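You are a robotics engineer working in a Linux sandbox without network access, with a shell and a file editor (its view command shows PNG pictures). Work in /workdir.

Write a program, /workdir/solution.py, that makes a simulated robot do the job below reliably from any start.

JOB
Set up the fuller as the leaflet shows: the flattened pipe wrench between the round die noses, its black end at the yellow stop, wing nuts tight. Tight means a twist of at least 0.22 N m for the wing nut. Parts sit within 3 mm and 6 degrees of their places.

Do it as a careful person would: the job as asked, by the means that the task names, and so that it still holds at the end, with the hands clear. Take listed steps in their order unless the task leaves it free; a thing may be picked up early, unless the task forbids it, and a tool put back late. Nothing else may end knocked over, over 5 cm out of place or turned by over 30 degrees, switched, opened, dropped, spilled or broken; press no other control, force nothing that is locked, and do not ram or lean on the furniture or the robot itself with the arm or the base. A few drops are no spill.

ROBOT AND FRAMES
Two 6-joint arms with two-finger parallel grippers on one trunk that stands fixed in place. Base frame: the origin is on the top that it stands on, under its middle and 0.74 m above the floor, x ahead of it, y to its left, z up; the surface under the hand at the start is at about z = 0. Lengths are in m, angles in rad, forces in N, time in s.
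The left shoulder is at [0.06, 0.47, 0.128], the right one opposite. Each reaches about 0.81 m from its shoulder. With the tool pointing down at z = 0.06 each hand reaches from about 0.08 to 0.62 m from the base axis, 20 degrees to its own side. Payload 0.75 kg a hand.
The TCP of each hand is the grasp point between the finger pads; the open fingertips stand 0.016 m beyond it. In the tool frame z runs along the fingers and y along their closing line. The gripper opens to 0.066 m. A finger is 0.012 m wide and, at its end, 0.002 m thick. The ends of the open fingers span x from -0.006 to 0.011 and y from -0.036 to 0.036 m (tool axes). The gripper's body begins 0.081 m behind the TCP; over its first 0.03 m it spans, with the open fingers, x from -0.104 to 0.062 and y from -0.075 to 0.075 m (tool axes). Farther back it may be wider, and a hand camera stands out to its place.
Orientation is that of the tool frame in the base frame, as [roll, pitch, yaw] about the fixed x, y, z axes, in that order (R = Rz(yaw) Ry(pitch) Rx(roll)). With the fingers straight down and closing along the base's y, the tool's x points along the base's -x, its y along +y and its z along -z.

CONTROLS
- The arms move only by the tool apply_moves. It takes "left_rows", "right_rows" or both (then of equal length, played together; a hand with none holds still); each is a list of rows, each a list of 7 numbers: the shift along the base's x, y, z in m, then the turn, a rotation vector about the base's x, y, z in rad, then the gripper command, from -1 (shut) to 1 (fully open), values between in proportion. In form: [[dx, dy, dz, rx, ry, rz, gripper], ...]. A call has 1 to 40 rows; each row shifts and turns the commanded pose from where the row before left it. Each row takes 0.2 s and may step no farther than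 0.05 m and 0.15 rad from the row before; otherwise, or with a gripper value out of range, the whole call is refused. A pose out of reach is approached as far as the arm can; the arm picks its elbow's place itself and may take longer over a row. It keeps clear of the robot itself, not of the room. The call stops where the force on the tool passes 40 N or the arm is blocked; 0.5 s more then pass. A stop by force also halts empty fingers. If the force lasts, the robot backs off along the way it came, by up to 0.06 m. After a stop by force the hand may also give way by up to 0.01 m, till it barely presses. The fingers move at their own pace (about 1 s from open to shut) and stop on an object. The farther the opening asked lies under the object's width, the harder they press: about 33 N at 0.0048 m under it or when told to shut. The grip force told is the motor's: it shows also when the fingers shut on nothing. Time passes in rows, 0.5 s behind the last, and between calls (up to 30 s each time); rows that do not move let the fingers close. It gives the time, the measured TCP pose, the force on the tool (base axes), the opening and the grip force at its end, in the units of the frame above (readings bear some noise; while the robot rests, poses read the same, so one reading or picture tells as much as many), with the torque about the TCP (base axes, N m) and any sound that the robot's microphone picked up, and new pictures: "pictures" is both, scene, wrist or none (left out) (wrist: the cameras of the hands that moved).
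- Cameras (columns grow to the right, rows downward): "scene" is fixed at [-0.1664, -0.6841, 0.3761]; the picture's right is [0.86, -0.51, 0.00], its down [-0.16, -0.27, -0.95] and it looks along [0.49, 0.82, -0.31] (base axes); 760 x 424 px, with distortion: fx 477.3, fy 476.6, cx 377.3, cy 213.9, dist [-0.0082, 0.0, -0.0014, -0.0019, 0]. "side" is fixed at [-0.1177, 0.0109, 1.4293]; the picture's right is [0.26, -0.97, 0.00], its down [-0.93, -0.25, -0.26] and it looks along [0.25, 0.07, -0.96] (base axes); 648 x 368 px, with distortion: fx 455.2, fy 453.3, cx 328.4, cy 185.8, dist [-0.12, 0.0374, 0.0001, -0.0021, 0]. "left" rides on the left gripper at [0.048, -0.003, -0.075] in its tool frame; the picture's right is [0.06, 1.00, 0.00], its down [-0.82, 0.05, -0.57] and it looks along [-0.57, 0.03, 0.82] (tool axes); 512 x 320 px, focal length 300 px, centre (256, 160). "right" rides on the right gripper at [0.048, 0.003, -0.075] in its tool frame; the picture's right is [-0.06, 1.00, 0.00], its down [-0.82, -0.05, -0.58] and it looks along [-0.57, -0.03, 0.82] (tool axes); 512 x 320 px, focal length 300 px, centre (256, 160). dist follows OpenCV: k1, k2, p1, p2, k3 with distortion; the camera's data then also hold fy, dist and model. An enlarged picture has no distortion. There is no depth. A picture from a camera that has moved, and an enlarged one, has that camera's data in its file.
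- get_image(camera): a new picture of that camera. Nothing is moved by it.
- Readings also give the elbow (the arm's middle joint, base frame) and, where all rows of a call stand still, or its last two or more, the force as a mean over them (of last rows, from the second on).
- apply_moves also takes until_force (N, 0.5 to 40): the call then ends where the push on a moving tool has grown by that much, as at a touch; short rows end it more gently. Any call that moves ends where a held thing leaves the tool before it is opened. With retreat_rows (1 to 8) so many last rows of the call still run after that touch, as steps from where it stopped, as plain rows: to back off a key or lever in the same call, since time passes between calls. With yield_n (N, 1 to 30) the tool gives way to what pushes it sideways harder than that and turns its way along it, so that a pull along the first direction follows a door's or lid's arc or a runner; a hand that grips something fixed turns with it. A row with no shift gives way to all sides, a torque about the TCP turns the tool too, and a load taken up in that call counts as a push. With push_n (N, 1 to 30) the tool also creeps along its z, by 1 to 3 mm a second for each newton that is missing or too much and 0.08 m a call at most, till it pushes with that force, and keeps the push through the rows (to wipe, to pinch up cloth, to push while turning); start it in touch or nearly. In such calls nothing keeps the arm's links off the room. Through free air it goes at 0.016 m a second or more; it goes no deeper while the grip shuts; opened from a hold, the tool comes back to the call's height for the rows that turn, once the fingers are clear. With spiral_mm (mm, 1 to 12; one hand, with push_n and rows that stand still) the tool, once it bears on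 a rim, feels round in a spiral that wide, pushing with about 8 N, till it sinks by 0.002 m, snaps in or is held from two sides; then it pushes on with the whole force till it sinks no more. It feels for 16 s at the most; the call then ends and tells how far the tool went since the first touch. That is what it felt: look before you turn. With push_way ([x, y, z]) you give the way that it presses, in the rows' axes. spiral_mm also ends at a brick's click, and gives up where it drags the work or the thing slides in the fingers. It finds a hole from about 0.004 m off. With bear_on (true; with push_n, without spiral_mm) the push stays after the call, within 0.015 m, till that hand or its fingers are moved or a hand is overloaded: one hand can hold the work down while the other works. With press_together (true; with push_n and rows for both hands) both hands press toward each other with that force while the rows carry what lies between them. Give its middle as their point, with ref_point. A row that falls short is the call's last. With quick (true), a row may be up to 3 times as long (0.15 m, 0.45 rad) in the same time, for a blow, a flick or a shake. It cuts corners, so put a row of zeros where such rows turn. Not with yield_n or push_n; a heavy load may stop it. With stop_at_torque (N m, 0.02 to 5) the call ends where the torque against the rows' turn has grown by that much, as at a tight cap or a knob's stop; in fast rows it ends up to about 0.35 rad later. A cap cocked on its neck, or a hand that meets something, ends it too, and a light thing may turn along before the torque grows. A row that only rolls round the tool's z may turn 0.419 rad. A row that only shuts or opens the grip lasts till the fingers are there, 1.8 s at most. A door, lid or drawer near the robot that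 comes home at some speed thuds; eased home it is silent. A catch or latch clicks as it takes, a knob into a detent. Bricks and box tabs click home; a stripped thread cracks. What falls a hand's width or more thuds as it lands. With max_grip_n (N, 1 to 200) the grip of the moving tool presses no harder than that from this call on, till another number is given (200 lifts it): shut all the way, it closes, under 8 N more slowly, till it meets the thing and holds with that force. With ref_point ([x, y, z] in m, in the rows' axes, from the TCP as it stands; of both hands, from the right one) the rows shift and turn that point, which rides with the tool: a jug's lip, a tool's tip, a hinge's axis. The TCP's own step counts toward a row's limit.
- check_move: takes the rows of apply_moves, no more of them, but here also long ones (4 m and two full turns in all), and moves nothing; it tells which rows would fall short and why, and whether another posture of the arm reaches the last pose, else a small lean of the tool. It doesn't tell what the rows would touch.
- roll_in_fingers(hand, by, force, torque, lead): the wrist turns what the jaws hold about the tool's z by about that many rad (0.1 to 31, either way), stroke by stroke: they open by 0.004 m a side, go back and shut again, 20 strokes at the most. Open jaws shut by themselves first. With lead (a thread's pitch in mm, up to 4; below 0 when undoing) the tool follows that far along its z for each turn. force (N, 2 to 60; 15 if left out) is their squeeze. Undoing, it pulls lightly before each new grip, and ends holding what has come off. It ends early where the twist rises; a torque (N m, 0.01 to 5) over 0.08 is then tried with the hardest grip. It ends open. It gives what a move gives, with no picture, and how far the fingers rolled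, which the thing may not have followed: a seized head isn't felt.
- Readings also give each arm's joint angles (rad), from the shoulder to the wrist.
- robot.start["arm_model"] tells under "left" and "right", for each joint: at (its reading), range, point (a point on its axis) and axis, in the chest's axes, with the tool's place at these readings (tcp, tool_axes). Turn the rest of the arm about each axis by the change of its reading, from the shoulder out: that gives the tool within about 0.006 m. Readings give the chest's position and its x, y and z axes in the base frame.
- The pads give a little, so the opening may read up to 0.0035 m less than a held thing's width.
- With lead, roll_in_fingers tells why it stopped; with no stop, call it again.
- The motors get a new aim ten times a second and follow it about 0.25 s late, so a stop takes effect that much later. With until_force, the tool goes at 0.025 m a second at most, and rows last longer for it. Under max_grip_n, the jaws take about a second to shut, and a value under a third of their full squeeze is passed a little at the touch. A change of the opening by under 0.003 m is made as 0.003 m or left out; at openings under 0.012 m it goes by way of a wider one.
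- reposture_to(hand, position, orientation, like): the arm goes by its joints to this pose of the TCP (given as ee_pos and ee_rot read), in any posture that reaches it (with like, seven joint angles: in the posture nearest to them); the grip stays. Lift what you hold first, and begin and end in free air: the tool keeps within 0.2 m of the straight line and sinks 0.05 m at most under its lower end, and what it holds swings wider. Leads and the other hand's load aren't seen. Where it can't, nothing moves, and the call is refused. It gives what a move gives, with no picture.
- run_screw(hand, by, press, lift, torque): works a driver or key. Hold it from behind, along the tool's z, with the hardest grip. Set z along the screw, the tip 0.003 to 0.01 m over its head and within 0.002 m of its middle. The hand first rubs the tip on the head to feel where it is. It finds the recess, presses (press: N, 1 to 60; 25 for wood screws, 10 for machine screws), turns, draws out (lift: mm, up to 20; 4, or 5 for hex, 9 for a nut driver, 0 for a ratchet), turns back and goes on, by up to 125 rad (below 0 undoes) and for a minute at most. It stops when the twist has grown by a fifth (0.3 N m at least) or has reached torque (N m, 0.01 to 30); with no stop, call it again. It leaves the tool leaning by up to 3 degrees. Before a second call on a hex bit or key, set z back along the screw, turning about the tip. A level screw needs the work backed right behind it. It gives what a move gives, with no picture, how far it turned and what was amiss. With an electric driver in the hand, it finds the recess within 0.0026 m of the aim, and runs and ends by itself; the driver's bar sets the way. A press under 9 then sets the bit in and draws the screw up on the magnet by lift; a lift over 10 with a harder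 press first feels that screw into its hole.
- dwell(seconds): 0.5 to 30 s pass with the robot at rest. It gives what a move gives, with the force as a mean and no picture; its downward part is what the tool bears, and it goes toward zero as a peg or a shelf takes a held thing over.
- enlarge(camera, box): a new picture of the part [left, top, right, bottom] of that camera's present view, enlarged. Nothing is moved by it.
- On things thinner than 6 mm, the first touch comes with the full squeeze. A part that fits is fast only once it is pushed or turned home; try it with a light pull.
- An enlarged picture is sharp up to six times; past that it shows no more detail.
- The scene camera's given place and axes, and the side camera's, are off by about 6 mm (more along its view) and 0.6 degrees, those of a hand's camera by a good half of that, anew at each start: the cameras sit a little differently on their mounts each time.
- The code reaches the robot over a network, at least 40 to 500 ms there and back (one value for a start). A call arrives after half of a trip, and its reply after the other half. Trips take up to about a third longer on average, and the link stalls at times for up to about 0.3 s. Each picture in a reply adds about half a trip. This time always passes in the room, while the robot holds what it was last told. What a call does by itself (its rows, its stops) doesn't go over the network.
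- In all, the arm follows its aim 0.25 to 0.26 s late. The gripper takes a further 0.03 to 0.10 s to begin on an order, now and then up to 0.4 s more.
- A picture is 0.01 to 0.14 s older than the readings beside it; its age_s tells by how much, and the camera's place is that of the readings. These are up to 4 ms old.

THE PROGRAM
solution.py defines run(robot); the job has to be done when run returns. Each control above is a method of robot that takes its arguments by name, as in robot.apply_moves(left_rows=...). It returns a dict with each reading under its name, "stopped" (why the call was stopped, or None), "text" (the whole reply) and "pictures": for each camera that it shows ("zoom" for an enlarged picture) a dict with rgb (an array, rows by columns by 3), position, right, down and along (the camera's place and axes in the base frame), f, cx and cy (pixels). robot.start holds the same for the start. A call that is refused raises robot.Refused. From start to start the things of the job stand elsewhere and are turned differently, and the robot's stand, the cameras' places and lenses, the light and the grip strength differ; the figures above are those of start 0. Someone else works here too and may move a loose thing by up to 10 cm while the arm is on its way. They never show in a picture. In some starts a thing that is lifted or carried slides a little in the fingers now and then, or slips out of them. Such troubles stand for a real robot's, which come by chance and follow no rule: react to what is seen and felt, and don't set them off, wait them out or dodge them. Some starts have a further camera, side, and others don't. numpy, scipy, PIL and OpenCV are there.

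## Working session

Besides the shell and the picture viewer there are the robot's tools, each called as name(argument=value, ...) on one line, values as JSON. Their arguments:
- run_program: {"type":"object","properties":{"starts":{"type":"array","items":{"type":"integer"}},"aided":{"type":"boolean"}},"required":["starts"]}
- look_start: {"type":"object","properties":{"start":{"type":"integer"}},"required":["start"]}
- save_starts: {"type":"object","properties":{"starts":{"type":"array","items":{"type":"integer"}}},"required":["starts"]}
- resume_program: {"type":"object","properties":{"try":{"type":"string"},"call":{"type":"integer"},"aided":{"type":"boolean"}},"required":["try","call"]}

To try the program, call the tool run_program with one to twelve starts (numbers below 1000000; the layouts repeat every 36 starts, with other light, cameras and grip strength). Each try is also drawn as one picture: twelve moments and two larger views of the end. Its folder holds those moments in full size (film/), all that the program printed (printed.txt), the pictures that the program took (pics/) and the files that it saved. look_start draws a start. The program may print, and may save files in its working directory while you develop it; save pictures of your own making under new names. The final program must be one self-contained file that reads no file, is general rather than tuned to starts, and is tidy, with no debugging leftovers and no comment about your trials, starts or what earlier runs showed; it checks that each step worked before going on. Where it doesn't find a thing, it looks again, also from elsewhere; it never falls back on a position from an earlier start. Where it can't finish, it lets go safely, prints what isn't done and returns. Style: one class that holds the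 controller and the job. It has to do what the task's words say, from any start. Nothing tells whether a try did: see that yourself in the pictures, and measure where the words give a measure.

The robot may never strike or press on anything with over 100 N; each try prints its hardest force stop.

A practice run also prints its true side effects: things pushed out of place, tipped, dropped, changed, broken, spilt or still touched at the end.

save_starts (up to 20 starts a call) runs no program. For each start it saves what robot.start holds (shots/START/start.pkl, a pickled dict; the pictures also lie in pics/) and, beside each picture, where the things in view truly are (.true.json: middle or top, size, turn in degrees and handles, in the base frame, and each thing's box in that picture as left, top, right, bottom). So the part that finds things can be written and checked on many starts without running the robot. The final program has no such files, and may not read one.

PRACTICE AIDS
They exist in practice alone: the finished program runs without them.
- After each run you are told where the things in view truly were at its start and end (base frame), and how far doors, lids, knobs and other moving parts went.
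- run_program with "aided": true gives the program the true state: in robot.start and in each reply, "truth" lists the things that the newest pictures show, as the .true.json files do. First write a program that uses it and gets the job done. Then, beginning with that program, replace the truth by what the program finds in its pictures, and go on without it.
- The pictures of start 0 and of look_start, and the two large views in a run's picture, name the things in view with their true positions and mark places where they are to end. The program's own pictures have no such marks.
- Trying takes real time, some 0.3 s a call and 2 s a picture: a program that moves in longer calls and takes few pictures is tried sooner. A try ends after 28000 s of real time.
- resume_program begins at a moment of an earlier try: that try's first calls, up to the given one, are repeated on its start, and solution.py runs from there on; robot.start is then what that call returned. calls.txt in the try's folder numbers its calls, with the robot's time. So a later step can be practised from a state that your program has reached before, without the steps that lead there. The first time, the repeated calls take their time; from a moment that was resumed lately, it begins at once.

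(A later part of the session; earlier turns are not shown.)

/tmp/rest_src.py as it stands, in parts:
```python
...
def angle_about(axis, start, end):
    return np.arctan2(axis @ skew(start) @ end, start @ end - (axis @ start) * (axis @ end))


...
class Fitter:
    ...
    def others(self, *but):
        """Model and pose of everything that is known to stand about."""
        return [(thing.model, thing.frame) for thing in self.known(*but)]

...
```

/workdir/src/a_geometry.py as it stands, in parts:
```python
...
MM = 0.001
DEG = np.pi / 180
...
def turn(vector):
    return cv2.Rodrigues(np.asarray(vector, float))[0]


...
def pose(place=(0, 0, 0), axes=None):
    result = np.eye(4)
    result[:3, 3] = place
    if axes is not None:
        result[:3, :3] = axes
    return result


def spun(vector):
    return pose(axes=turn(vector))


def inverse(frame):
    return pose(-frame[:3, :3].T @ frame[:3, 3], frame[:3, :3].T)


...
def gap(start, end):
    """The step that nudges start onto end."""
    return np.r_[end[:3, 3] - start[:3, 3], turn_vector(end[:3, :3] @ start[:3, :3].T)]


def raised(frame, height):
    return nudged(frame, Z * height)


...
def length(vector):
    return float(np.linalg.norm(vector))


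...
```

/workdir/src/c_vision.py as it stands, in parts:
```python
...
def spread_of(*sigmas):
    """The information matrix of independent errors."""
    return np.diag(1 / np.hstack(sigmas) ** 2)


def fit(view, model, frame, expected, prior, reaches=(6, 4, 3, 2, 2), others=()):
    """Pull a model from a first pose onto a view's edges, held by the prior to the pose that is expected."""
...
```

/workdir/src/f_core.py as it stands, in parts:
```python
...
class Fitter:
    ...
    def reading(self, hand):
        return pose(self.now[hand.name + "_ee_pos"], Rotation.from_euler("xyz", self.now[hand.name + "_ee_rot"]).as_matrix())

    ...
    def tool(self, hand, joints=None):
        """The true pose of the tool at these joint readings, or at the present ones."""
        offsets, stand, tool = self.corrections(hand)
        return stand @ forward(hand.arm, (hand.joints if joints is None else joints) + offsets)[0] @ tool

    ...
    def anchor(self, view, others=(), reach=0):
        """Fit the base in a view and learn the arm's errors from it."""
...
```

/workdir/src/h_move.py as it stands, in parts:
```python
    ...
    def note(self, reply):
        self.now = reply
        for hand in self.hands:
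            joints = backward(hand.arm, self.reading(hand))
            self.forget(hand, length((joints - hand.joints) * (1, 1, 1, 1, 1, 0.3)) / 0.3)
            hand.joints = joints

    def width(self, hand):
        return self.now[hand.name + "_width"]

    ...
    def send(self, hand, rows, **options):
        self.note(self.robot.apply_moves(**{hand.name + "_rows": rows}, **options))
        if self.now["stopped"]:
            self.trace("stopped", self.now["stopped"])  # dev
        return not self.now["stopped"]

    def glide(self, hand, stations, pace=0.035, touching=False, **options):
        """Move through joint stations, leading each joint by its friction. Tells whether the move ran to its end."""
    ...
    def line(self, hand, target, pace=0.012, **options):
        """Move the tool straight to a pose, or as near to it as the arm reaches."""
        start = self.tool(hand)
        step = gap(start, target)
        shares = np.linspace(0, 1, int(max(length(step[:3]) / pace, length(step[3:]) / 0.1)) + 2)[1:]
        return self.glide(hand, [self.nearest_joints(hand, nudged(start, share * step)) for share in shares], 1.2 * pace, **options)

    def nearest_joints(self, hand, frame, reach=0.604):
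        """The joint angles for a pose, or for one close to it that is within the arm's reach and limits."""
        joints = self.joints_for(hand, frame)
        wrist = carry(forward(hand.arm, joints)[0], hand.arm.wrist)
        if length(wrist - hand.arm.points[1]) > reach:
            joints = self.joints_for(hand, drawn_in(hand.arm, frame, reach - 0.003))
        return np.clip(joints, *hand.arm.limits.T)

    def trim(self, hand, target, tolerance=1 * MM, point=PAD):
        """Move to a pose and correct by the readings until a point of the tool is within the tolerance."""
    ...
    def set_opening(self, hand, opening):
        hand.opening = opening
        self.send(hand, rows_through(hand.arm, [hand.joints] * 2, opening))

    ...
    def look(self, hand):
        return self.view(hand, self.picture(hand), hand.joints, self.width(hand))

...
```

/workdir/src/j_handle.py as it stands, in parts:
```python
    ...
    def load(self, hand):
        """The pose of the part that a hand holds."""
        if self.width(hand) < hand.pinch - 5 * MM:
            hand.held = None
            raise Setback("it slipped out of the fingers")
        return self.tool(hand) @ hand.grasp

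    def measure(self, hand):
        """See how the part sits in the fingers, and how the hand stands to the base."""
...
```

```bash
cd /workdir && cat src/j_handle.py src/z_run.py dev/hooks.py dev/build.py dev/tr.sh dev/sheet.py dev/t_plan.py dev/v.py
```

```text
    # ------------------------------------------------------------ taking and placing

    def pick(self, part, leg):
        hand, grasp, grip = leg.hand, leg.grasp, leg.start.grip
        part.frame, hand.opening = leg.start.frame, OPEN
        planned = part.frame
        self.travel(hand, self.nearest_joints(hand, backed(planned @ grip, 0.07), 0.6))
        for distance, reach in ((0.03, 40), (0, 24), (0, 15)):
            if not self.sight(part, self.look(hand), reach):
                part.frame = None
                raise Setback("it is not where it was")
            if length(gap(planned, part.frame) * (1, 1, 0, 0, 0, 0.08)) > 0.025:
                raise Setback("it has moved")
            if distance == 0 and hand.opening != leg.start.opening:
                self.set_opening(hand, leg.start.opening)
            self.trim(hand, backed(part.frame @ grip, distance), 3 * MM if distance else 1.5 * MM)
        miss = gap(np.eye(4), inverse(part.frame @ grip) @ self.tool(hand) @ pose(PAD)) - np.r_[PAD, 0, 0, 0]
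        self.set_opening(hand, 0)
        self.trace("grip", part.name, miss * 1e3, self.width(hand) * 1e3, grasp.width * 1e3)  # dev
        if abs(self.width(hand) - grasp.width + 1.5 * MM) > 4 * MM:
            self.set_opening(hand, leg.start.opening)
            self.line(hand, backed(self.tool(hand), 0.04))
            raise Setback("the fingers did not close on it")
        hand.grasp = inverse(grasp.frame @ nudged(pose(PAD), miss * (1, 0, 1, 0, 1, 0)) @ pose(-PAD))
        hand.roll_play = 0.7 + abs(leg.start.lean) / 2
        hand.held, hand.pinch, part.frame, part.floor, part.goal, part.leeway = part, self.width(hand), None, 0.0, None, 1
        self.line(hand, raised(self.tool(hand), 0.028), 0.007)

    def load(self, hand):
        """The pose of the part that a hand holds."""
        if self.width(hand) < hand.pinch - 5 * MM:
            hand.held = None
            raise Setback("it slipped out of the fingers")
        return self.tool(hand) @ hand.grasp

    def measure(self, hand):
        """See how the part sits in the fingers, and how the hand stands to the base."""
        view, model = self.look(hand), hand.held.model
        expected, tool, others = self.load(hand), self.tool(hand), self.others()
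        axes = tool[:3, :3]
        play = np.c_[np.r_[axes, 0 * axes], twists(axes.T, carry(tool, PAD), expected[:3, 3])] * np.r_[np.array([2.5, 0.4, 2]) * MM, np.array([hand.roll_play, 4, 0.7]) * DEG]
        prior = np.linalg.inv(play @ play.T)
        starts = [expected] + [frame for _, frame in slide(view, model, expected, 24, others, 2)]
        found = max((fit(view, model, start, expected, prior, (12, 8, 5, 3, 2, 2), others) for start in starts), key=lambda one: one.support)
        self.snap(view, "held " + hand.held.name, model, found.frame, others, found.support, gap(inverse(tool) @ expected, inverse(tool) @ found.frame))  # dev
        if found.support > FAINT:
            hand.grasp = inverse(tool) @ found.frame
        others = self.others(self.base) + [(model, self.load(hand))]
        before = self.load(hand)  # dev
        anchored = self.anchor(view, others) or self.anchor(view, others, 30)
        self.snap(view, "base %s" % anchored, self.base.model, self.base.frame, others, getattr(view, "support", 0), gap(before, self.load(hand)))  # dev
        for part in self.parts:
            if part.goal is not None:
                part.frame = self.base.frame @ part.goal

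    def steer(self, hand, frame, tolerance):
        """Bring the held part to a pose."""
        self.trim(hand, frame @ inverse(hand.grasp), tolerance, hand.grasp[:3, 3])

    def lower(self, hand, place, entry):
        """Let the held part down into a place, feeling round wherever it bears on a rim."""
        stuck = 0
        while stuck < 3:
            before = gap(place, self.load(hand))[2]
            step = 0.02 if before < entry - 4 * MM else 0.013
            self.line(hand, raised(place, max(before - step, -0.007 if entry else -0.003)) @ inverse(hand.grasp), 0.004, touching=True)
            height = gap(place, self.load(hand))[2]
            self.trace("lower", gap(place, self.load(hand)) * 1e3, np.array(self.now[hand.name + "_ft_force"]))  # dev
            if height < 1.5 * MM or not entry and height > before - 3 * MM:
                return True
            if height > before - 3 * MM:
                stuck += 1
                self.measure(hand)  # dev
                self.send(hand, rows_through(hand.arm, [hand.joints] * 6, 0), push_n=6, spiral_mm=5, push_way=[0, 0, -1])
                hand.slack = np.zeros(6)
                self.trace("spiral", gap(place, self.load(hand)) * 1e3, self.now["text"][self.now["text"].find("chest axes"):][60:400].replace("\n", " | "))  # dev
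        return False

    def let_go(self, hand, opening):
        part = hand.held
        part.frame, hand.held = self.load(hand), None
        self.set_opening(hand, opening)
        self.line(hand, backed(self.tool(hand), 0.045))
        self.set_opening(hand, OPEN)

    def put(self, part, leg):
        hand, local = leg.hand, inverse(self.base.frame) @ leg.end.frame
        entry = part.kind.entry if leg.goal is not None else 0
        aside = pose(-X * 2.5 * MM) if part.name == "wrench" else np.eye(4)
        self.measure(hand)
        self.travel(hand, self.nearest_joints(hand, raised(leg.end.frame, entry + 0.02) @ inverse(hand.grasp), 0.603))
        for height in (0.009, 0.003) if entry else (0.005,):
            self.measure(hand)
            self.trace("hover", gap(self.base.frame @ local, self.load(hand)) * 1e3)  # dev
            self.steer(hand, raised(self.base.frame @ aside @ local, entry + height), 1.2 * MM if entry else 3 * MM)
        if part.name == "wing nut" and entry:
            self.screw_on(hand, self.base.frame @ local)
        else:
            self.lower(hand, self.base.frame @ aside @ local, 0 if part.name == 'wrench' else entry)
        if part.name == "wrench" and entry:
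            self.line(hand, nudged(self.tool(hand), X * 6 * MM), 0.002, touching=True)
        self.measure(hand)
        self.trace("seated", gap(self.base.frame @ local, self.load(hand)) * 1e3)  # dev
        self.let_go(hand, leg.end.opening)
        part.floor = carry(local, part.model.corners)[:, 2].min()
        view = self.look(hand)
        self.anchor(view, self.others(self.base))
        seen = self.sight(part, view, 15)
        self.trace("placed", seen, gap(self.base.frame @ local, part.frame) * 1e3)  # dev
        if leg.goal is not None:
            part.goal, part.leeway = leg.goal, 3
            part.frame = self.base.frame @ part.goal

    def screw_on(self, hand, place):
        self.checkpoint("nut")  # dev
        raise KeyboardInterrupt

    # ------------------------------------------------------------ the job

    def install(self, name):
        """Bring the parts of one kind to their places on the base."""
        kind = self.kinds[name]
        for attempt in range(6):
            parts = [part for part in self.parts if part.name == name]
            goals = [goal for goal in kind.goals if not any(part.goal is goal for part in parts)]
            if not goals:
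                return True
            self.checkpoint(name)  # dev
            try:
                options = [(leg, part) for part in parts if part.goal is None and part.frame is not None for goal in goals for leg in self.plan(part, goal)]
                leg, part = next((option for option in sorted(options, key=lambda option: option[0].cost)[:40] if self.possible(option[0])), (None, None))
                if leg is None:
                    raise Setback("no hand can take it")
                self.trace("LEG", name, leg.hand.name, leg.cost, leg.goal is not None, np.degrees(np.arccos(-(leg.end.frame @ leg.grasp.frame)[2, 2].clip(-1, 1))))  # dev
                self.pick(part, leg)
                self.put(part, leg)
            except Setback as setback:
                self.trace("SETBACK", setback)  # dev
                return False
        return False

    def work(self):
        if not self.survey():
            self.trace("survey failed", [part.name for part in self.parts if part.frame is None])  # dev
        for name in self.kinds:
            if not self.install(name):
                print("Not done:", name)
                return


def run(robot):
    Fitter(robot).work()


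# ---- development hooks
import pickle, traceback, time, os
np.set_printoptions(linewidth=200, suppress=True, precision=1)
class Recorder:
    def __init__(self, robot):
        self.r, self.start, self.Refused, self.n = robot, robot.start, robot.Refused, 0
        self.log = [("start", {}, self.bare(robot.start))]
    def bare(self, reply):
        return {k: ({c: {a: b for a, b in p.items() if a != "rgb"} for c, p in v.items()} if k == "pictures" else v) for k, v in reply.items()}
    def __getattr__(self, name):
        def call(**kw):
            self.n += 1
            reply = getattr(self.r, name)(**kw)
            self.log.append((name, kw, self.bare(reply)))
            return reply
        return call
def _trace(self, *words):
    with open("trace.txt", "a") as f:
        print("%d %.0fs" % (getattr(self.robot, "n", 0), self.now["t"]), *(("%.2f" % w) if isinstance(w, (float, np.floating)) else w for w in words), file=f)
def _snap(self, view, label, model, frame, others, score, step):
    self.trace("  " + label, float(score), step * 1e3)
    im = np.clip(255 * (np.clip(view.rgb, 0, 9) * np.array([.72, .6, .44])) ** 0.7, 0, 255).astype(np.uint8)[:, :, ::-1].copy()
    for u in outline(view, model, frame, others).pixels:
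        cv2.circle(im, (int(u[0] * 16), int(u[1] * 16)), 8, (255, 0, 255), -1, cv2.LINE_AA, 4)
    cv2.putText(im, "%d %s %.2f" % (self.robot.n, label, score), (4, 312), 0, 0.55, (0, 255, 255), 1)
    cv2.imwrite("s%04d_%s.jpg" % (self.robot.n, label.replace(" ", "_")), im, [1, 88])
def _checkpoint(self, label):
    self.trace("CHECKPOINT", label)
    pickle.dump({k: v for k, v in vars(self).items() if k not in ("robot", "views", "now")}, open("c%04d.pkl" % self.robot.n, "wb"))
GL = []
Fitter.glide_log = lambda self, hand, stations, aims, touching: GL.append((hand.name, stations[0], stations[-2], stations[-1], hand.slack.copy(), aims[0], aims[-1], hand.joints, touching, hand.held and hand.held.name, len(aims)))
Fitter.trace, Fitter.snap, Fitter.checkpoint = _trace, _snap, _checkpoint
def resumed(rec):
    F = Fitter.__new__(Fitter); vars(F).update(pickle.load(open(RESUME, "rb"))); F.robot, F.now = rec, rec.start
    return F
def run(robot):
    rec = Recorder(robot); F = resumed(rec) if "RESUME" in globals() else Fitter(rec); t0 = time.process_time()
    try:
        EXPERIMENT(F) if "EXPERIMENT" in globals() else F.work()
    except KeyboardInterrupt:
        pass
    except Exception:
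        F.trace(traceback.format_exc()); print("CRASH", traceback.format_exc()[-300:])
    F.trace("END cpu", time.process_time() - t0)
    pickle.dump(GL, open("glides.pkl", "wb"))
    pickle.dump(rec.log, open("log.pkl", "wb"))
import glob,sys,re
src=''.join(open(f).read() for f in sorted(glob.glob('/workdir/src/*.py')))
if 'final' in sys.argv:
    src=''.join(l for l in src.splitlines(True) if not l.rstrip().endswith('# dev'))
else:
    src+=open('/workdir/dev/hooks.py').read()
    for extra in sys.argv[1:]: src+='\n'+open(extra).read()
compile(src,'solution.py','exec'); open('/workdir/solution.py','w').write(src); print(len(src.splitlines()),'lines')
#!/bin/bash
# tr.sh RUN [from-pattern] : compact trace
sed -n "/${2:-.}/,\$p" /workdir/runs/$1/trace.txt | grep -v "${3:-sight \|  held \|  base True\|CHECKP\|grip \|hover}" | sed 's/\[ */[/g; s/  */ /g' | cut -c1-${4:-170}
import sys,glob,cv2,numpy as np,os
# usage: sheet.py rundir pattern-or-call-range ...  -> /tmp/s.jpg
fs=[]; cols=3; sc=1
for a in sys.argv[1:]:
    if a.startswith('c='): cols=int(a[2:])
    elif a.startswith('s='): sc=float(a[2:])
    elif os.path.isdir('/workdir/runs/'+a): d='/workdir/runs/'+a
    elif a.replace('-','').isdigit():
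        lo,hi=(a.split('-')*2)[:2]; fs+=[f for f in sorted(glob.glob(d+'/s*.jpg')) if int(lo)<=int(os.path.basename(f)[1:5])<=int(hi)]
    else: fs+=sorted(glob.glob(d+'/'+a))
ims=[cv2.resize(cv2.imread(f),(int(512*sc),int(320*sc)),interpolation=cv2.INTER_CUBIC if sc>1 else cv2.INTER_AREA) for f in fs]
while len(ims)%cols: ims.append(ims[0]*0)
cv2.imwrite('/tmp/s.jpg',np.vstack([np.hstack(ims[r:r+cols]) for r in range(0,len(ims),cols)]),[1,90]); print(len(fs))
exec(open('/workdir/dev/v.py').read())
import json
NM={'guide':'guide','stock rest':'rest','wrench':'wrench','sleeve':'sleeve','wing nut':'nut','short die':'short','long die':'long'}
def truth_of(s):
    T={}
    for f in glob.glob(f'/workdir/shots/{s}/pics/*.true.json'):
        d=json.load(open(f)); d=d if isinstance(d,list) else d.get('things',d.get('truth'))
        for t in d: T[(t['name'],round(t['centre'][0],2),round(t['centre'][1],2))]=t
    return truth_frames({'truth':list(T.values())})
F0=None
for s in sys.argv[1:]:
    st=pickle.load(open(f'/workdir/shots/{s}/start.pkl','rb')); F=Fitter(Record(start=st)); TR=truth_of(s); t0=time.time()
    used=set()
    for p in F.parts:
        for i,(n,T) in enumerate(TR):
            if n==NM[p.name] and i not in used: p.frame=T; used.add(i); break
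    D=dict(TR)
    if 'short' not in D and 'long' in D: D['short']=pose(D['long'][:3,3]+[-.07,.08,0]); D['rack']=pose(D['long'][:3,3]*[1,1,0]+[-.035,.04,0])
    if 'rack' not in D: print(s,'no rack'); continue
    F.rack.frame=D['rack']; F.base.frame=pose(D['short'][:3,3]*[1,1,0]+[.031,.28,0]); F.leaflet.frame=D.get('leaflet')
    for p in F.parts:
        if p.name in RACK_SLOTS: p.frame=F.rack.frame@RACK_SLOTS[p.name]
    out=[]
    for name,kind in F.kinds.items():
        goals=list(kind.goals); parts=[p for p in F.parts if p.name==name and p.frame is not None]
        if len(parts)<len(goals): out.append(name[:5]+':unseen')
        n=0
        while parts and n<6:
            n+=1
            L=[(legs[0],p,i) for p in parts for i,g in enumerate(goals) for legs in [F.plan(p,g)] if legs]
            if not L: out.append(name[:5]+':NONE'); break
            leg,p,i=min(L,key=lambda x:x[0].cost); p.frame=leg.end.frame
            tl=np.degrees(np.arccos(-(leg.start.frame@leg.grasp.frame)[2,2].clip(-1,1)))
            if leg.cost>(2.5 if leg.goal is not None else 7): out.append('%s:%s%s%.0f/%.0f(%.1f)'%(name[:5]+(' lean%d'%leg.start.lean if leg.start.lean else ''),leg.hand.name[0],'>' if leg.goal is not None else '~',tl,leg.grasp.width*1e3,leg.cost))
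            if leg.goal is not None: goals.pop(i); parts=[q for q in parts if q is not p]; p.leeway=3
    print(s,'%.0fs'%(time.time()-t0),' '.join(out),flush=True)
import sys,time; sys.path.insert(0,'/workdir/dev')
from util import *
for f in('a_geometry','b_models','c_vision'): exec(compile(open(f'/workdir/src/{f}.py').read(),f,'exec'))
def tool_of(r,h): return pose(r[h+'_ee_pos'],Rotation.from_euler('xyz',r[h+'_ee_rot']).as_matrix())
def hand_pics(L,h): return [(tag,r,r['pictures'][h] if h in r['pictures'] else r['pictures']['zoom']) for tag,r in L[1:] if h in r.get('pictures',{}) or ('zoom' in r.get('pictures',{}) and r.get('hand')==h and tag[0]=='Z')]
def draw(view,items,sc=1,others=()):
    im=np.clip(255*(np.clip(view.rgb,0,9)*np.array([.72,.6,.44]))**0.8,0,255).astype(np.uint8); im=cv2.resize(im,None,fx=sc,fy=sc,interpolation=cv2.INTER_CUBIC)
    for m,T in items:
        for u in (outline(view,m,T,others).pixels+.5)*sc-.5: cv2.circle(im,(int(u[0]*16),int(u[1]*16)),8,(255,0,255),-1,cv2.LINE_AA,4)
    return im
def setup(L,h):
    P=[x for x in hand_pics(L,h) if x[2]['f']<301 and x[1][h+'_width']>0.064]
    m0=inverse(tool_of(P[0][1],h))@camera_of(P[0][2]); m=fit_mount([p for _,_,p in P[:6]],m0,0.066)
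    px=np.vstack([p['rgb'][:90:3,::3].reshape(-1,3) for _,_,p in P[:9]]).astype(float); k=(px[:,0]>px[:,2]*1.08)
    return m0,m,table_colour([p for _,_,p in P[:9]])
_src=''.join(open(f).read() for f in sorted(glob.glob('/workdir/src/[d-y]*.py'))); open('/tmp/rest_src.py','w').write(_src); exec(compile(_src,'/tmp/rest_src.py','exec'))
def truth_frames(st):
    out=[]
    for t in st['truth']:
        n=t['name']; k={'die guide':('guide',90),'stock rest':('rest',90),'flattened pipe wrench':('wrench',-90),'spacer sleeve':('sleeve',0),'wing nut':('nut',0),'short round-nosed die':('short',90),'long round-nosed die':('long',90),'leaflet':('leaflet',90)}.get(n)
        if k is None: continue
        T=pose([*t['centre'][:2],0.004 if k[0] in('short','long') else 0],turn(Z*(t['yaw']+k[1])*DEG))
        if k[0]=='wrench': T=T@pose([0,-0.011,0])
        out.append((k[0],T))
        if k[0]=='short': out.append(('rack',pose([t['centre'][0]+.035,t['centre'][1]-.04,0])))
    return out
def calibrated(d):
    L=load(d); st=L[0][1]; F=Fitter(Record(start=st)); V=[]
    t=[t for t in st['truth'] if t['name'].startswith('short round')][0]['centre']; F.base.frame=pose([t[0]+.031,t[1]+.28,0])
    for hand in F.hands:
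        m0,hand.mount,hand.table=setup(L,hand.name)
        for tag,r,p in hand_pics(L,hand.name):
            V.append(F.view(hand,p,backward(hand.arm,tool_of(r,hand.name)),r[hand.name+'_width'])); V[-1].tag=tag
    for rnd in(0,1):
        F.doubt=np.diag(ALL_ERRORS**2); n=0
        for v in V:
            F.forget(v.hand,9); v.frame=F.tool(v.hand,v.joints)@v.hand.mount
            if coverage(v,F.base.model,F.base.frame)[1]>.3 and (rnd or v.tag=='survey'): n+=F.anchor(v,reach=0 if rnd else 45)
    for v in V: F.forget(v.hand,9); v.frame=F.tool(v.hand,v.joints)@v.hand.mount
    return F,V,truth_frames(st)
```

View /workdir/start0/pics/000_scene.png

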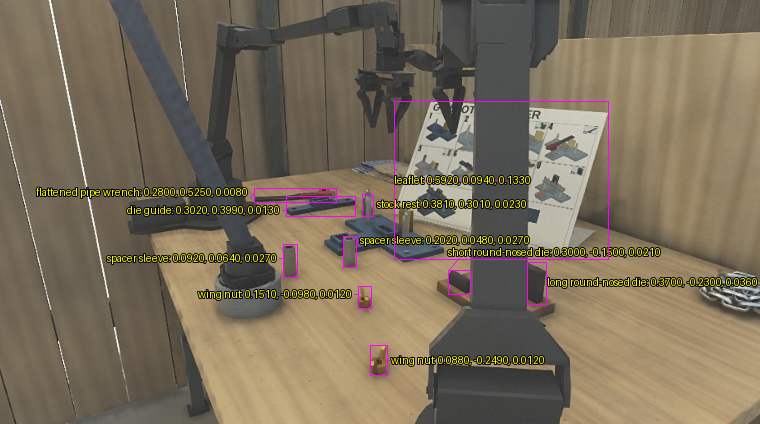

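```bash
cd /workdir && ls runs/014_start5 | tail -30; tail -25 runs/014_start5/trace.txt | cut -c1-200; tail -8 runs/014_start5/calls.txt | cut -c1-200; python3 dev/sheet.py 014_start5 255-267 c=3
```

```text
s0191_base_True.jpg
s0191_held_sleeve.jpg
s0195_base_True.jpg
s0195_held_sleeve.jpg
s0204_base_True.jpg
s0204_held_sleeve.jpg
s0208_sight_sleeve.jpg
s0215_sight_guide.jpg
s0217_sight_guide.jpg
s0220_sight_guide.jpg
s0223_base_False.jpg
s0223_held_guide.jpg
s0226_base_True.jpg
s0226_held_guide.jpg
s0231_base_True.jpg
s0231_held_guide.jpg
s0238_base_True.jpg
s0238_held_guide.jpg
s0242_sight_guide.jpg
s0249_sight_wing_nut.jpg
s0251_sight_wing_nut.jpg
s0254_sight_wing_nut.jpg
s0257_base_False.jpg
s0257_held_wing_nut.jpg
s0260_base_True.jpg
s0260_held_wing_nut.jpg
s0263_base_True.jpg
s0263_held_wing_nut.jpg
solution.py
trace.txt
231 376s   base True 0.37 [ 0.  -0.2 -0.1 -0.7 -0.2  0.2]
231 376s hover [-1.6  2.6 40.2  2.3 -0.7 -4.3]
236 380s lower [ 0.4  0.9  9.1  7.7  2.2 -1.8] [  5.5 -11.8  -3.4]
237 382s lower [ 0.1  0.1  0.4 -4.3 -0.7 -2.9] [  6.1 -11.7   6.5]
238 383s   held guide 0.49 [ 0.1 -0.   0.1  1.3  3.8 -1.9]
238 383s   base True 0.37 [ 0.   0.1 -0.1  0.4  0.2  0.1]
238 383s seated [-0.   0.4  0.2 -0.1  0.7 -0.8]
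242 388s   sight guide 0.49 [ 0.1 -0.   0.   0.5  0.7  0.1]
242 388s placed True [ 0.1  0.3  0.2  0.5  1.5 -0.7]
242 388s CHECKPOINT wing nut
246 400s LEG wing nut right 0.82 True 0.00
249 404s   sight wing nut 0.59 [-0.4 -1.9  0.1 -1.5 -0.1  0.8]
251 406s   sight wing nut 0.52 [-0.1 -0.4  0.1 -2.1 -1.1 -0.6]
254 409s   sight wing nut 0.44 [-0.1 -0.  -0.3 -2.9  3.9 -2.1]
255 411s grip wing nut [ 0.6 -0.4  0.6  1.7 -4.1 -2.6] 19.80 20.40
257 413s   held wing nut 0.44 [-1.  -0.1 -0.5  0.7 24.5 -2.4]
257 413s   base False 0.00 [0. 0. 0. 0. 0. 0.]
260 417s   held wing nut 0.36 [ 0.3  0.  -0.7  0.8  1.4  0.1]
260 417s   base True 0.51 [-0.2 -0.4 -0.  -1.6  0.5  0.4]
260 417s hover [-1.6  0.1 37.1  8.5 -1.5  1. ]
263 420s   held wing nut 0.37 [ 0.2  0.1 -0.2  0.8  4.5  3. ]
263 420s   base True 0.49 [ 0.1  0.1  0.1  0.4 -0.2 -0.2]
263 420s hover [ 0.3  0.5 23.6 -2.5  2.8 -1.7]
267 423s CHECKPOINT nut
267 423s END cpu 44.21
260 417.0 s apply_moves
261 418.2 s apply_moves
262 419.0 s apply_moves
263 419.8 s apply_moves
264 420.8 s apply_moves
265 421.5 s apply_moves
266 422.3 s apply_moves
267 423.1 s apply_moves
6
```

View /tmp/s.jpg

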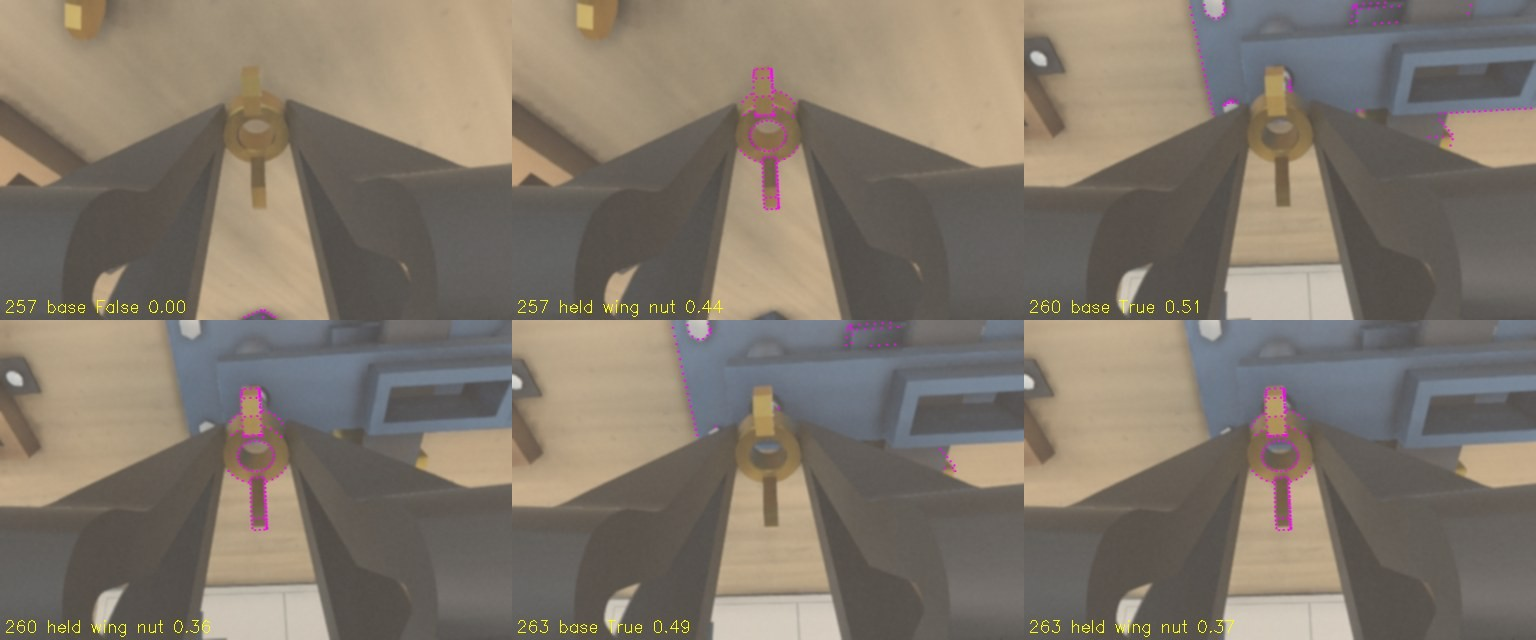

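```bash
cd /workdir && cat > dev/x_nut1.py <<'EOF'
RESUME = "/workdir/runs/014_start5/c0267.pkl"
def st(F, hand, place, label):
    F.trace(label, gap(place, F.tool(hand) @ hand.grasp) * (1e3,1e3,1e3,57.3,57.3,57.3), "F", np.array(F.now[hand.name + "_ft_force"]), "M", np.array(F.now[hand.name + "_moment"]) * 1e3, "w", F.width(hand) * 1e3, "roll", hand.joints[5], F.now["stopped"])
def EXPERIMENT(F):
    hand = F.hands[1]; part = hand.held
    F.note(F.now)
    place = F.base.frame @ min(part.kind.goals, key=lambda g: length((F.base.frame @ g)[:3, 3] - F.load(hand)[:3, 3]))
    place = pose(place[:3, 3], turn(Z * angle_about(Z, X, F.load(hand)[:3, 0])))
    F.trace("limits", hand.arm.limits[5], hand.grasp[:3, 3] * 1e3)
    st(F, hand, place, "start")
    for h in (0.012, 0.006, 0.0, -0.004):
        F.line(hand, raised(place, h) @ inverse(hand.grasp), 0.003, touching=True)
        st(F, hand, place, "down %.0f" % (h * 1e3))
    F.measure(hand)
    st(F, hand, place, "measured")
    ref = (F.reading(hand)[:3, :3] @ hand.grasp[:3, 3]).tolist()
    axis = F.reading(hand)[:3, :3] @ hand.grasp[:3, 2]
    for k in range(3):
        ref = (F.reading(hand)[:3, :3] @ hand.grasp[:3, 3]).tolist()
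        F.send(hand, [[0, 0, 0, *(-axis * 0.14).tolist(), -1]] * 5, ref_point=ref, push_n=5)
        st(F, hand, place, "turn")
        F.trace(F.now["text"][F.now["text"].find("chest axes"):][60:400].replace("\n", " | "))
    F.measure(hand)
    F.checkpoint("turned")
    for c in ("scene", "side"):
        try: F.robot.get_image(camera=c)
        except Exception as e: F.trace(e)
EOF
python3 dev/build.py dev/x_nut1.py
```

```text
1398 lines
```

resume_program(try="014_start5", call=267)

```text
start 5: the program ran to its end; ended at 436 s after 11 calls; force stops 0; side effects: wing nut is still touched; picture: runs/015_start5/film.png
truly, at the start (base frame, m): short round-nosed die middle [0.25, -0.3, 0.021], turned -90.0 degrees; stock rest middle [0.063, 0.22, 0.023], turned 165.0 degrees; flattened pipe wrench middle [0.196, 0.333, 0.008], turned 81.0 degrees; die guide middle [0.424, 0.205, 0.013], turned 134.0 degrees; long round-nosed die middle [0.32, -0.38, 0.036], turned -90.0 degrees; spacer sleeve middle [0.367, -0.216, 0.027], turned -119.0 degrees; spacer sleeve middle [0.231, -0.102, 0.027], turned 106.0 degrees; wing nut middle [0.141, -0.284, 0.012], turned -125.0 degrees; wing nut middle [0.153, -0.352, 0.012], turned -139.0 degrees; short flat die middle [0.25, -0.38, 0.021], turned -90.0 degrees; long flat die middle [0.32, -0.3, 0.036], turned -90.0 degrees; work gloves middle [0.611, 0.467, 0.013], turned -90.0 degrees; chain middle [0.61, -0.545, 0.025], turned -90.0 degrees
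truly, at the end (base frame, m): short round-nosed die middle [0.279, -0.022, 0.034], turned -89.0 degrees; stock rest middle [0.18, -0.021, 0.035], turned -90.0 degrees; flattened pipe wrench middle [0.219, -0.032, 0.059], turned -91.0 degrees; die guide middle [0.28, -0.02, 0.079], turned 90.0 degrees; long round-nosed die middle [0.32, -0.38, 0.036], turned -90.0 degrees; spacer sleeve middle [0.28, -0.096, 0.039], turned -105.0 degrees; spacer sleeve middle [0.28, 0.055, 0.039], turned 120.0 degrees; wing nut middle [0.28, -0.095, 0.099], turned 69.0 degrees; wing nut middle [0.153, -0.352, 0.012], turned -139.0 degrees; long flat die middle [0.32, -0.3, 0.036], turned -90.0 degrees; short flat die middle [0.25, -0.38, 0.021], turned -90.0 degrees; leaflet middle [0.626, -0.079, 0.133], turned -91.0 degrees; work gloves middle [0.611, 0.467, 0.013], turned -90.0 degrees
```

```bash
cd /workdir && cat runs/015_start5/trace.txt | cut -c1-250; ls runs/015_start5 runs/015_start5/pics; python3 dev/sheet.py 015_start5 0-99 c=2
```

```text
0 423s limits [-3.  3.] [ 2.6 -0.  17. ]
0 423s start [-0.8  0.3 15.7 -0.   0.2  0. ] F [ 0.3  0.6 -4.6] M [ 50. -50. -80.] w 19.80 roll 1.14 None
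1 424s down 12 [-0.2  1.7 15.2  0.4 -0.2  0.1] F [3.4 5.5 7.4] M [-180.  190.   80.] w 19.80 roll 1.14 None
2 425s down 6 [-0.2  1.8 15.1  0.7 -0.4  0. ] F [ 0.7  3.4 12. ] M [-300.  170.   70.] w 19.80 roll 1.14 None
3 427s down 0 [ 0.3  2.3 14.5  1.4 -1.   0.1] F [-2.2 -0.6 16.2] M [-350.  170.   30.] w 19.80 roll 1.14 None
4 429s down -4 [ 0.8  2.3 13.5  1.8 -1.1  0.1] F [-1.3 -1.4 20.1] M [-420.  160. -120.] w 19.80 roll 1.14 None
5 430s   held wing nut 0.51 [ 0.   0.2 -0.7  3.9 52.6 -2.5]
5 430s   base True 0.47 [ 0.1  0.1  0.1  0.5 -0.2 -0.2]
5 430s measured [ 1.   2.7 14.3  1.6  1.9  0.3] F [-2.2 -1.7 19.4] M [-420.  100. -110.] w 19.80 roll 1.14 None
6 432s turn [  0.5  -0.1   9.2   0.    3.4 -39.5] F [ 0.2 -1.6  3.5] M [210. -80. 130.] w 19.80 roll 1.83 None
6 432s 0]]
7 434s turn [  0.5  -0.3   8.4  -0.    3.9 -79.2] F [-4.6 -5.1  9.1] M [ 160. -350.  150.] w 19.80 roll 2.50 None
7 434s 0.0, 1.0]]
8 435s turn [   0.4   -0.5    8.1   -1.     4.6 -112.7] F [-0.8 -0.8  9.2] M [-290. -320.  170.] w 20.20 roll 3.05 None
8 435s 0.0, 1.0]]
9 436s   held wing nut 0.38 [ 0.4 -0.4 -0.3 -4.8 18.7  4. ]
9 436s   base True 0.59 [-0.2 -0.1  0.1 -0.6  0.3 -0.9]
9 436s CHECKPOINT turned
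11 436s END cpu 0.67
runs/015_start5:
c0009.pkl
calls.txt
film
film.png
glides.pkl
log.pkl
pics
printed.txt
s0005_base_True.jpg
s0005_held_wing_nut.jpg
s0009_base_True.jpg
s0009_held_wing_nut.jpg
solution.py
trace.txt

runs/015_start5/pics:
308_right.json
308_right.png
312_right.json
312_right.png
313_scene.json
313_scene.png
314_side.json
314_side.png
4
```

View /tmp/s.jpg

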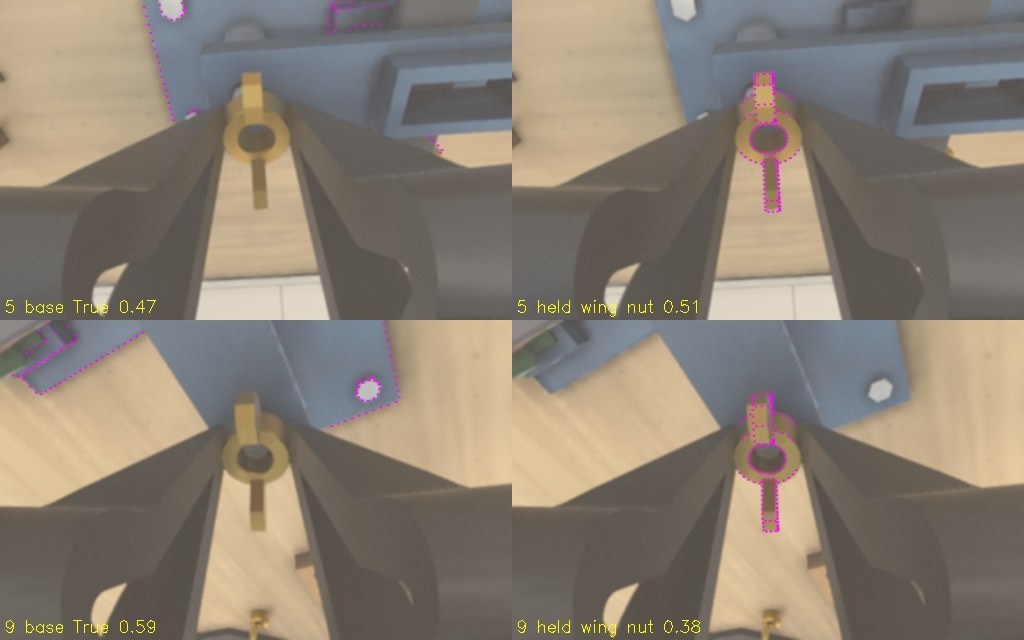

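```bash
cd /workdir && tail -5 runs/015_start5/calls.txt; cat > dev/x_nut2.py <<'EOF'
RESUME = "/workdir/runs/015_start5/c0009.pkl"
def st(F, hand, place, label):
    F.trace(label, gap(place, F.tool(hand) @ hand.grasp) * (1e3,1e3,1e3,57.3,57.3,57.3), "F", np.array(F.now[hand.name + "_ft_force"]), "M", np.array(F.now[hand.name + "_moment"]) * 1e3, "w", F.width(hand) * 1e3, "roll", hand.joints[5], F.now["stopped"])
def EXPERIMENT(F):
    hand = F.hands[1]; part = hand.held
    F.note(F.now)
    place = F.base.frame @ min(part.kind.goals, key=lambda g: length((F.base.frame @ g)[:3, 3] - F.load(hand)[:3, 3]))
    place = pose(place[:3, 3], turn(Z * angle_about(Z, X, F.load(hand)[:3, 0])))
    st(F, hand, place, "start")
    hand.slack = np.zeros(6)
    F.set_opening(hand, 0.056)
    nut = pose(place[:3, 3] + Z * 0.009, place[:3, :3])
    F.snap(F.look(hand), "open", part.model, nut, [], 0, np.zeros(6))
    for k in range(1, 5):
        F.line(hand, nut @ spun(Z * k * np.pi / 4) @ inverse(hand.grasp), 0.02)
    st(F, hand, place, "back")
    F.snap(F.look(hand), "back", part.model, nut, [], 0, np.zeros(6))
    F.set_opening(hand, 0)
    st(F, hand, place, "grip")
    for by in (1.0, 3.0):
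        F.note(F.robot.roll_in_fingers(hand="right", by=by, force=25, lead=2))
        F.trace(F.now["text"][F.now["text"].find("chest axes"):][60:600].replace("\n", " | "))
        st(F, hand, place, "rolled")
        hand.opening = F.width(hand); hand.slack = np.zeros(6)
        F.snap(F.look(hand), "rolled", part.model, nut, [], 0, np.zeros(6))
EOF
python3 dev/build.py dev/x_nut2.py
```

```text
274 433.6 s apply_moves
275 435.2 s apply_moves
276 435.9 s apply_moves
277 436.3 s get_image
278 436.4 s get_image
1396 lines
```

resume_program(try="015_start5", call=276)

```text
start 5: the program ran to its end; ended at 594 s after 12 calls; force stops 0; side effects: none; picture: runs/016_start5/film.png
truly, at the start (base frame, m): short round-nosed die middle [0.25, -0.3, 0.021], turned -90.0 degrees; stock rest middle [0.063, 0.22, 0.023], turned 165.0 degrees; flattened pipe wrench middle [0.196, 0.333, 0.008], turned 81.0 degrees; die guide middle [0.424, 0.205, 0.013], turned 134.0 degrees; long round-nosed die middle [0.32, -0.38, 0.036], turned -90.0 degrees; spacer sleeve middle [0.367, -0.216, 0.027], turned -119.0 degrees; spacer sleeve middle [0.231, -0.102, 0.027], turned 106.0 degrees; wing nut middle [0.141, -0.284, 0.012], turned -125.0 degrees; wing nut middle [0.153, -0.352, 0.012], turned -139.0 degrees; short flat die middle [0.25, -0.38, 0.021], turned -90.0 degrees; long flat die middle [0.32, -0.3, 0.036], turned -90.0 degrees; work gloves middle [0.611, 0.467, 0.013], turned -90.0 degrees; chain middle [0.61, -0.545, 0.025], turned -90.0 degrees
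truly, at the end (base frame, m): short round-nosed die middle [0.279, -0.022, 0.034], turned -89.0 degrees; stock rest middle [0.18, -0.021, 0.035], turned -90.0 degrees; flattened pipe wrench middle [0.219, -0.032, 0.059], turned -91.0 degrees; die guide middle [0.28, -0.02, 0.079], turned 90.0 degrees; long round-nosed die middle [0.32, -0.38, 0.036], turned -90.0 degrees; spacer sleeve middle [0.28, -0.095, 0.039], turned -104.0 degrees; spacer sleeve middle [0.28, 0.055, 0.039], turned 120.0 degrees; wing nut middle [0.28, -0.095, 0.098], turned 21.0 degrees; wing nut middle [0.153, -0.352, 0.012], turned -139.0 degrees; long flat die middle [0.32, -0.3, 0.036], turned -90.0 degrees; short flat die middle [0.25, -0.38, 0.021], turned -90.0 degrees; leaflet middle [0.626, -0.079, 0.133], turned -91.0 degrees; work gloves middle [0.611, 0.467, 0.013], turned -90.0 degrees
```

```bash
cd /workdir && cat runs/016_start5/trace.txt | cut -c1-450; python3 dev/sheet.py 016_start5 0-99 c=2
```

```text
0 436s start [-0.2 -0.2  8.5  3.7  2.2  0.1] F [-0.7  0.8 10.6] M [-260. -240.  190.] w 20.20 roll 3.05 None
2 438s   open 0.00 [0. 0. 0. 0. 0. 0.]
6 452s back [  -2.1   -2.     9.2   -0.3   -0.1 -179.8] F [-1.9 -1.6 -2.3] M [ -10.  -60. -130.] w 56.20 roll -0.06 None
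7 452s   back 0.00 [0. 0. 0. 0. 0. 0.]
8 454s grip [  -0.7   -2.4    9.1   -0.2    0.  -179.7] F [-1.7 -0.9  0.6] M [   0. -110. -100.] w 19.80 roll -0.07 None
9 507s 0]] | fingers rolled: 0.454 | strokes: 3 | stopped: the arm has no room for the strokes
9 507s rolled [ 1.1  6.4 -8.6 11.  -3.2 42.8] F [-1.3 -1.5  3.2] M [ 220.   10. -310.] w 40.00 roll 2.32 the arm has no room for the strokes
10 508s   rolled 0.00 [0. 0. 0. 0. 0. 0.]
11 593s 0]] | fingers rolled: 0.0 | strokes: 3 | stopped: it turns too hard, or the strokes slip, at about 0.36 N m
11 593s rolled [  3.7   8.7 -16.5  10.7  -2.1   1.4] F [-2.  -1.4  2. ] M [  30. -140.  130.] w 65.90 roll 3.02 it turns too hard, or the strokes slip, at about 0.36 N m
12 594s   rolled 0.00 [0. 0. 0. 0. 0. 0.]
12 594s END cpu 0.48
4
```

View /tmp/s.jpg

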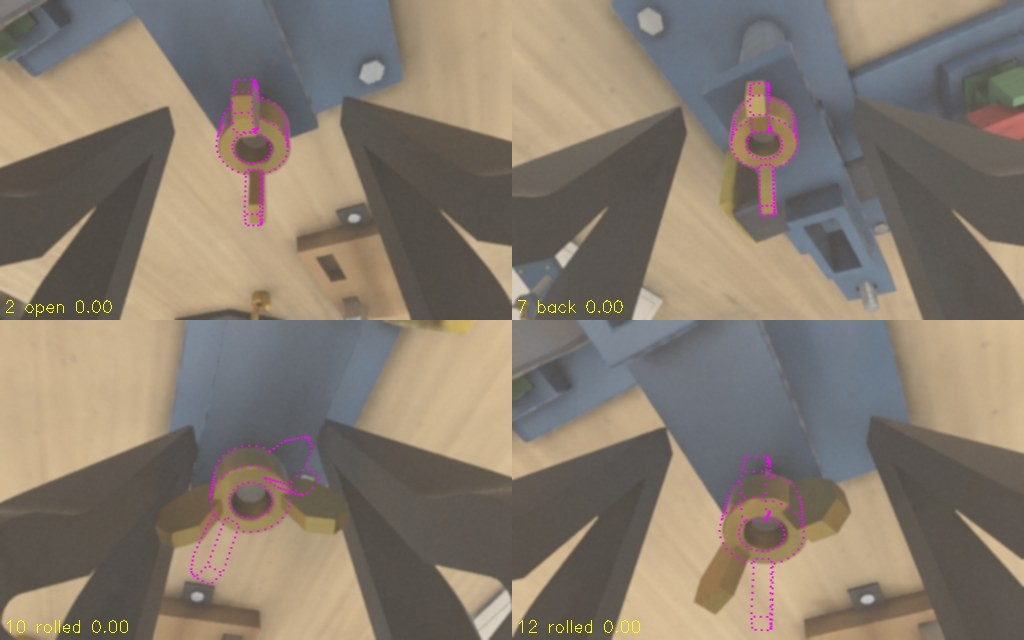

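```bash
cd /workdir && cat > dev/x_nut3.py <<'EOF'
RESUME = "/workdir/runs/015_start5/c0009.pkl"
def st(F, hand, place, label):
    F.trace(label, gap(place, F.tool(hand) @ hand.grasp)[:5] * (1e3,1e3,1e3,57.3,57.3), "F", np.array(F.now[hand.name + "_ft_force"]), "M", np.array(F.now[hand.name + "_moment"]) * 1e3, "w", F.width(hand) * 1e3, "roll", hand.joints[5], F.now["stopped"], F.now["text"][F.now["text"].find("chest axes"):][75:300].replace("\n", " | "))
def EXPERIMENT(F):
    hand = F.hands[1]; part = hand.held
    F.note(F.now)
    seat = F.base.frame @ min(part.kind.goals, key=lambda g: length((F.base.frame @ g)[:3, 3] - F.load(hand)[:3, 3]))
    grasp = part.kind.grasps[[g.upright for g in part.kind.grasps].index(True)].frame
    hand.slack = np.zeros(6)
    nut = pose(seat[:3, 3] + Z * 0.009, turn(Z * angle_about(Z, X, F.load(hand)[:3, 0])))
    nut = max((nut @ a for a in part.kind.alike), key=lambda n: (n @ grasp)[:3, 0] @ F.tool(hand)[:3, 0])
    hand.grasp = inverse(grasp)
    for stroke in range(16):
        F.set_opening(hand, 0.062)
        F.glide(hand, [F.nearest_joints(hand, nut @ spun(Z * k * np.pi / 8) @ grasp) for k in range(1, 9)], 0.04)
        nut = nut @ spun(Z * np.pi)
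        view = F.look(hand)
        F.anchor(view, F.others(F.base) + [(part.model, nut)])
        found = fit(view, part.model, nut, nut, spread_of([0.3 * MM] * 2, 3 * MM, [0.5 * DEG] * 2, 15 * DEG), (8, 5, 3, 2, 2), F.others())
        F.snap(view, "nut", part.model, found.frame, [], found.support, gap(nut, found.frame))
        nut = pose(seat[:3, 3] + Z * (found.frame[2, 3] - seat[2, 3]), turn(Z * angle_about(Z, X, found.frame[:3, 0])))
        F.trace("height", (nut[2, 3] - seat[2, 3]) * 1e3)
        F.trim(hand, nut @ grasp, 1.5 * MM)
        F.set_opening(hand, 0)
        st(F, hand, seat, "grip")
        F.checkpoint("grip")
        before = hand.joints[5]
        ref = (F.reading(hand)[:3, :3] @ hand.grasp[:3, 3]).tolist()
        axis = F.reading(hand)[:3, :3] @ F.tool(hand)[:3, :3].T @ Z
        count = int((2.95 - before) / 0.14)
        ok = F.send(hand, [[0, 0, -0.00004, *(-axis * 0.14).tolist(), -1]] * count, ref_point=ref, stop_at_torque=0.15)
        st(F, hand, seat, "turned")
        nut = nut @ spun(-Z * (hand.joints[5] - before))
        if not ok:
            break
    F.checkpoint("end")
EOF
python3 dev/build.py dev/x_nut3.py
```

```text
1407 lines
```

resume_program(try="015_start5", call=276)

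```text
start 5: the program ran to its end; ended at 657 s after 75 calls; force stops 0; side effects: wing nut is still touched; picture: runs/017_start5/film.png
truly, at the start (base frame, m): short round-nosed die middle [0.25, -0.3, 0.021], turned -90.0 degrees; stock rest middle [0.063, 0.22, 0.023], turned 165.0 degrees; flattened pipe wrench middle [0.196, 0.333, 0.008], turned 81.0 degrees; die guide middle [0.424, 0.205, 0.013], turned 134.0 degrees; long round-nosed die middle [0.32, -0.38, 0.036], turned -90.0 degrees; spacer sleeve middle [0.367, -0.216, 0.027], turned -119.0 degrees; spacer sleeve middle [0.231, -0.102, 0.027], turned 106.0 degrees; wing nut middle [0.141, -0.284, 0.012], turned -125.0 degrees; wing nut middle [0.153, -0.352, 0.012], turned -139.0 degrees; short flat die middle [0.25, -0.38, 0.021], turned -90.0 degrees; long flat die middle [0.32, -0.3, 0.036], turned -90.0 degrees; work gloves middle [0.611, 0.467, 0.013], turned -90.0 degrees; chain middle [0.61, -0.545, 0.025], turned -90.0 degrees
truly, at the end (base frame, m): short round-nosed die middle [0.279, -0.022, 0.034], turned -89.0 degrees; stock rest middle [0.18, -0.021, 0.035], turned -90.0 degrees; flattened pipe wrench middle [0.219, -0.032, 0.059], turned -91.0 degrees; die guide middle [0.28, -0.02, 0.079], turned 90.0 degrees; long round-nosed die middle [0.32, -0.38, 0.036], turned -90.0 degrees; spacer sleeve middle [0.28, -0.096, 0.039], turned -105.0 degrees; spacer sleeve middle [0.28, 0.055, 0.039], turned 120.0 degrees; wing nut middle [0.28, -0.095, 0.09], turned 130.0 degrees; wing nut middle [0.153, -0.352, 0.012], turned -139.0 degrees; long flat die middle [0.32, -0.3, 0.036], turned -90.0 degrees; short flat die middle [0.25, -0.38, 0.021], turned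 -90.0 degrees; leaflet middle [0.626, -0.079, 0.133], turned -91.0 degrees; work gloves middle [0.611, 0.467, 0.013], turned -90.0 degrees
```

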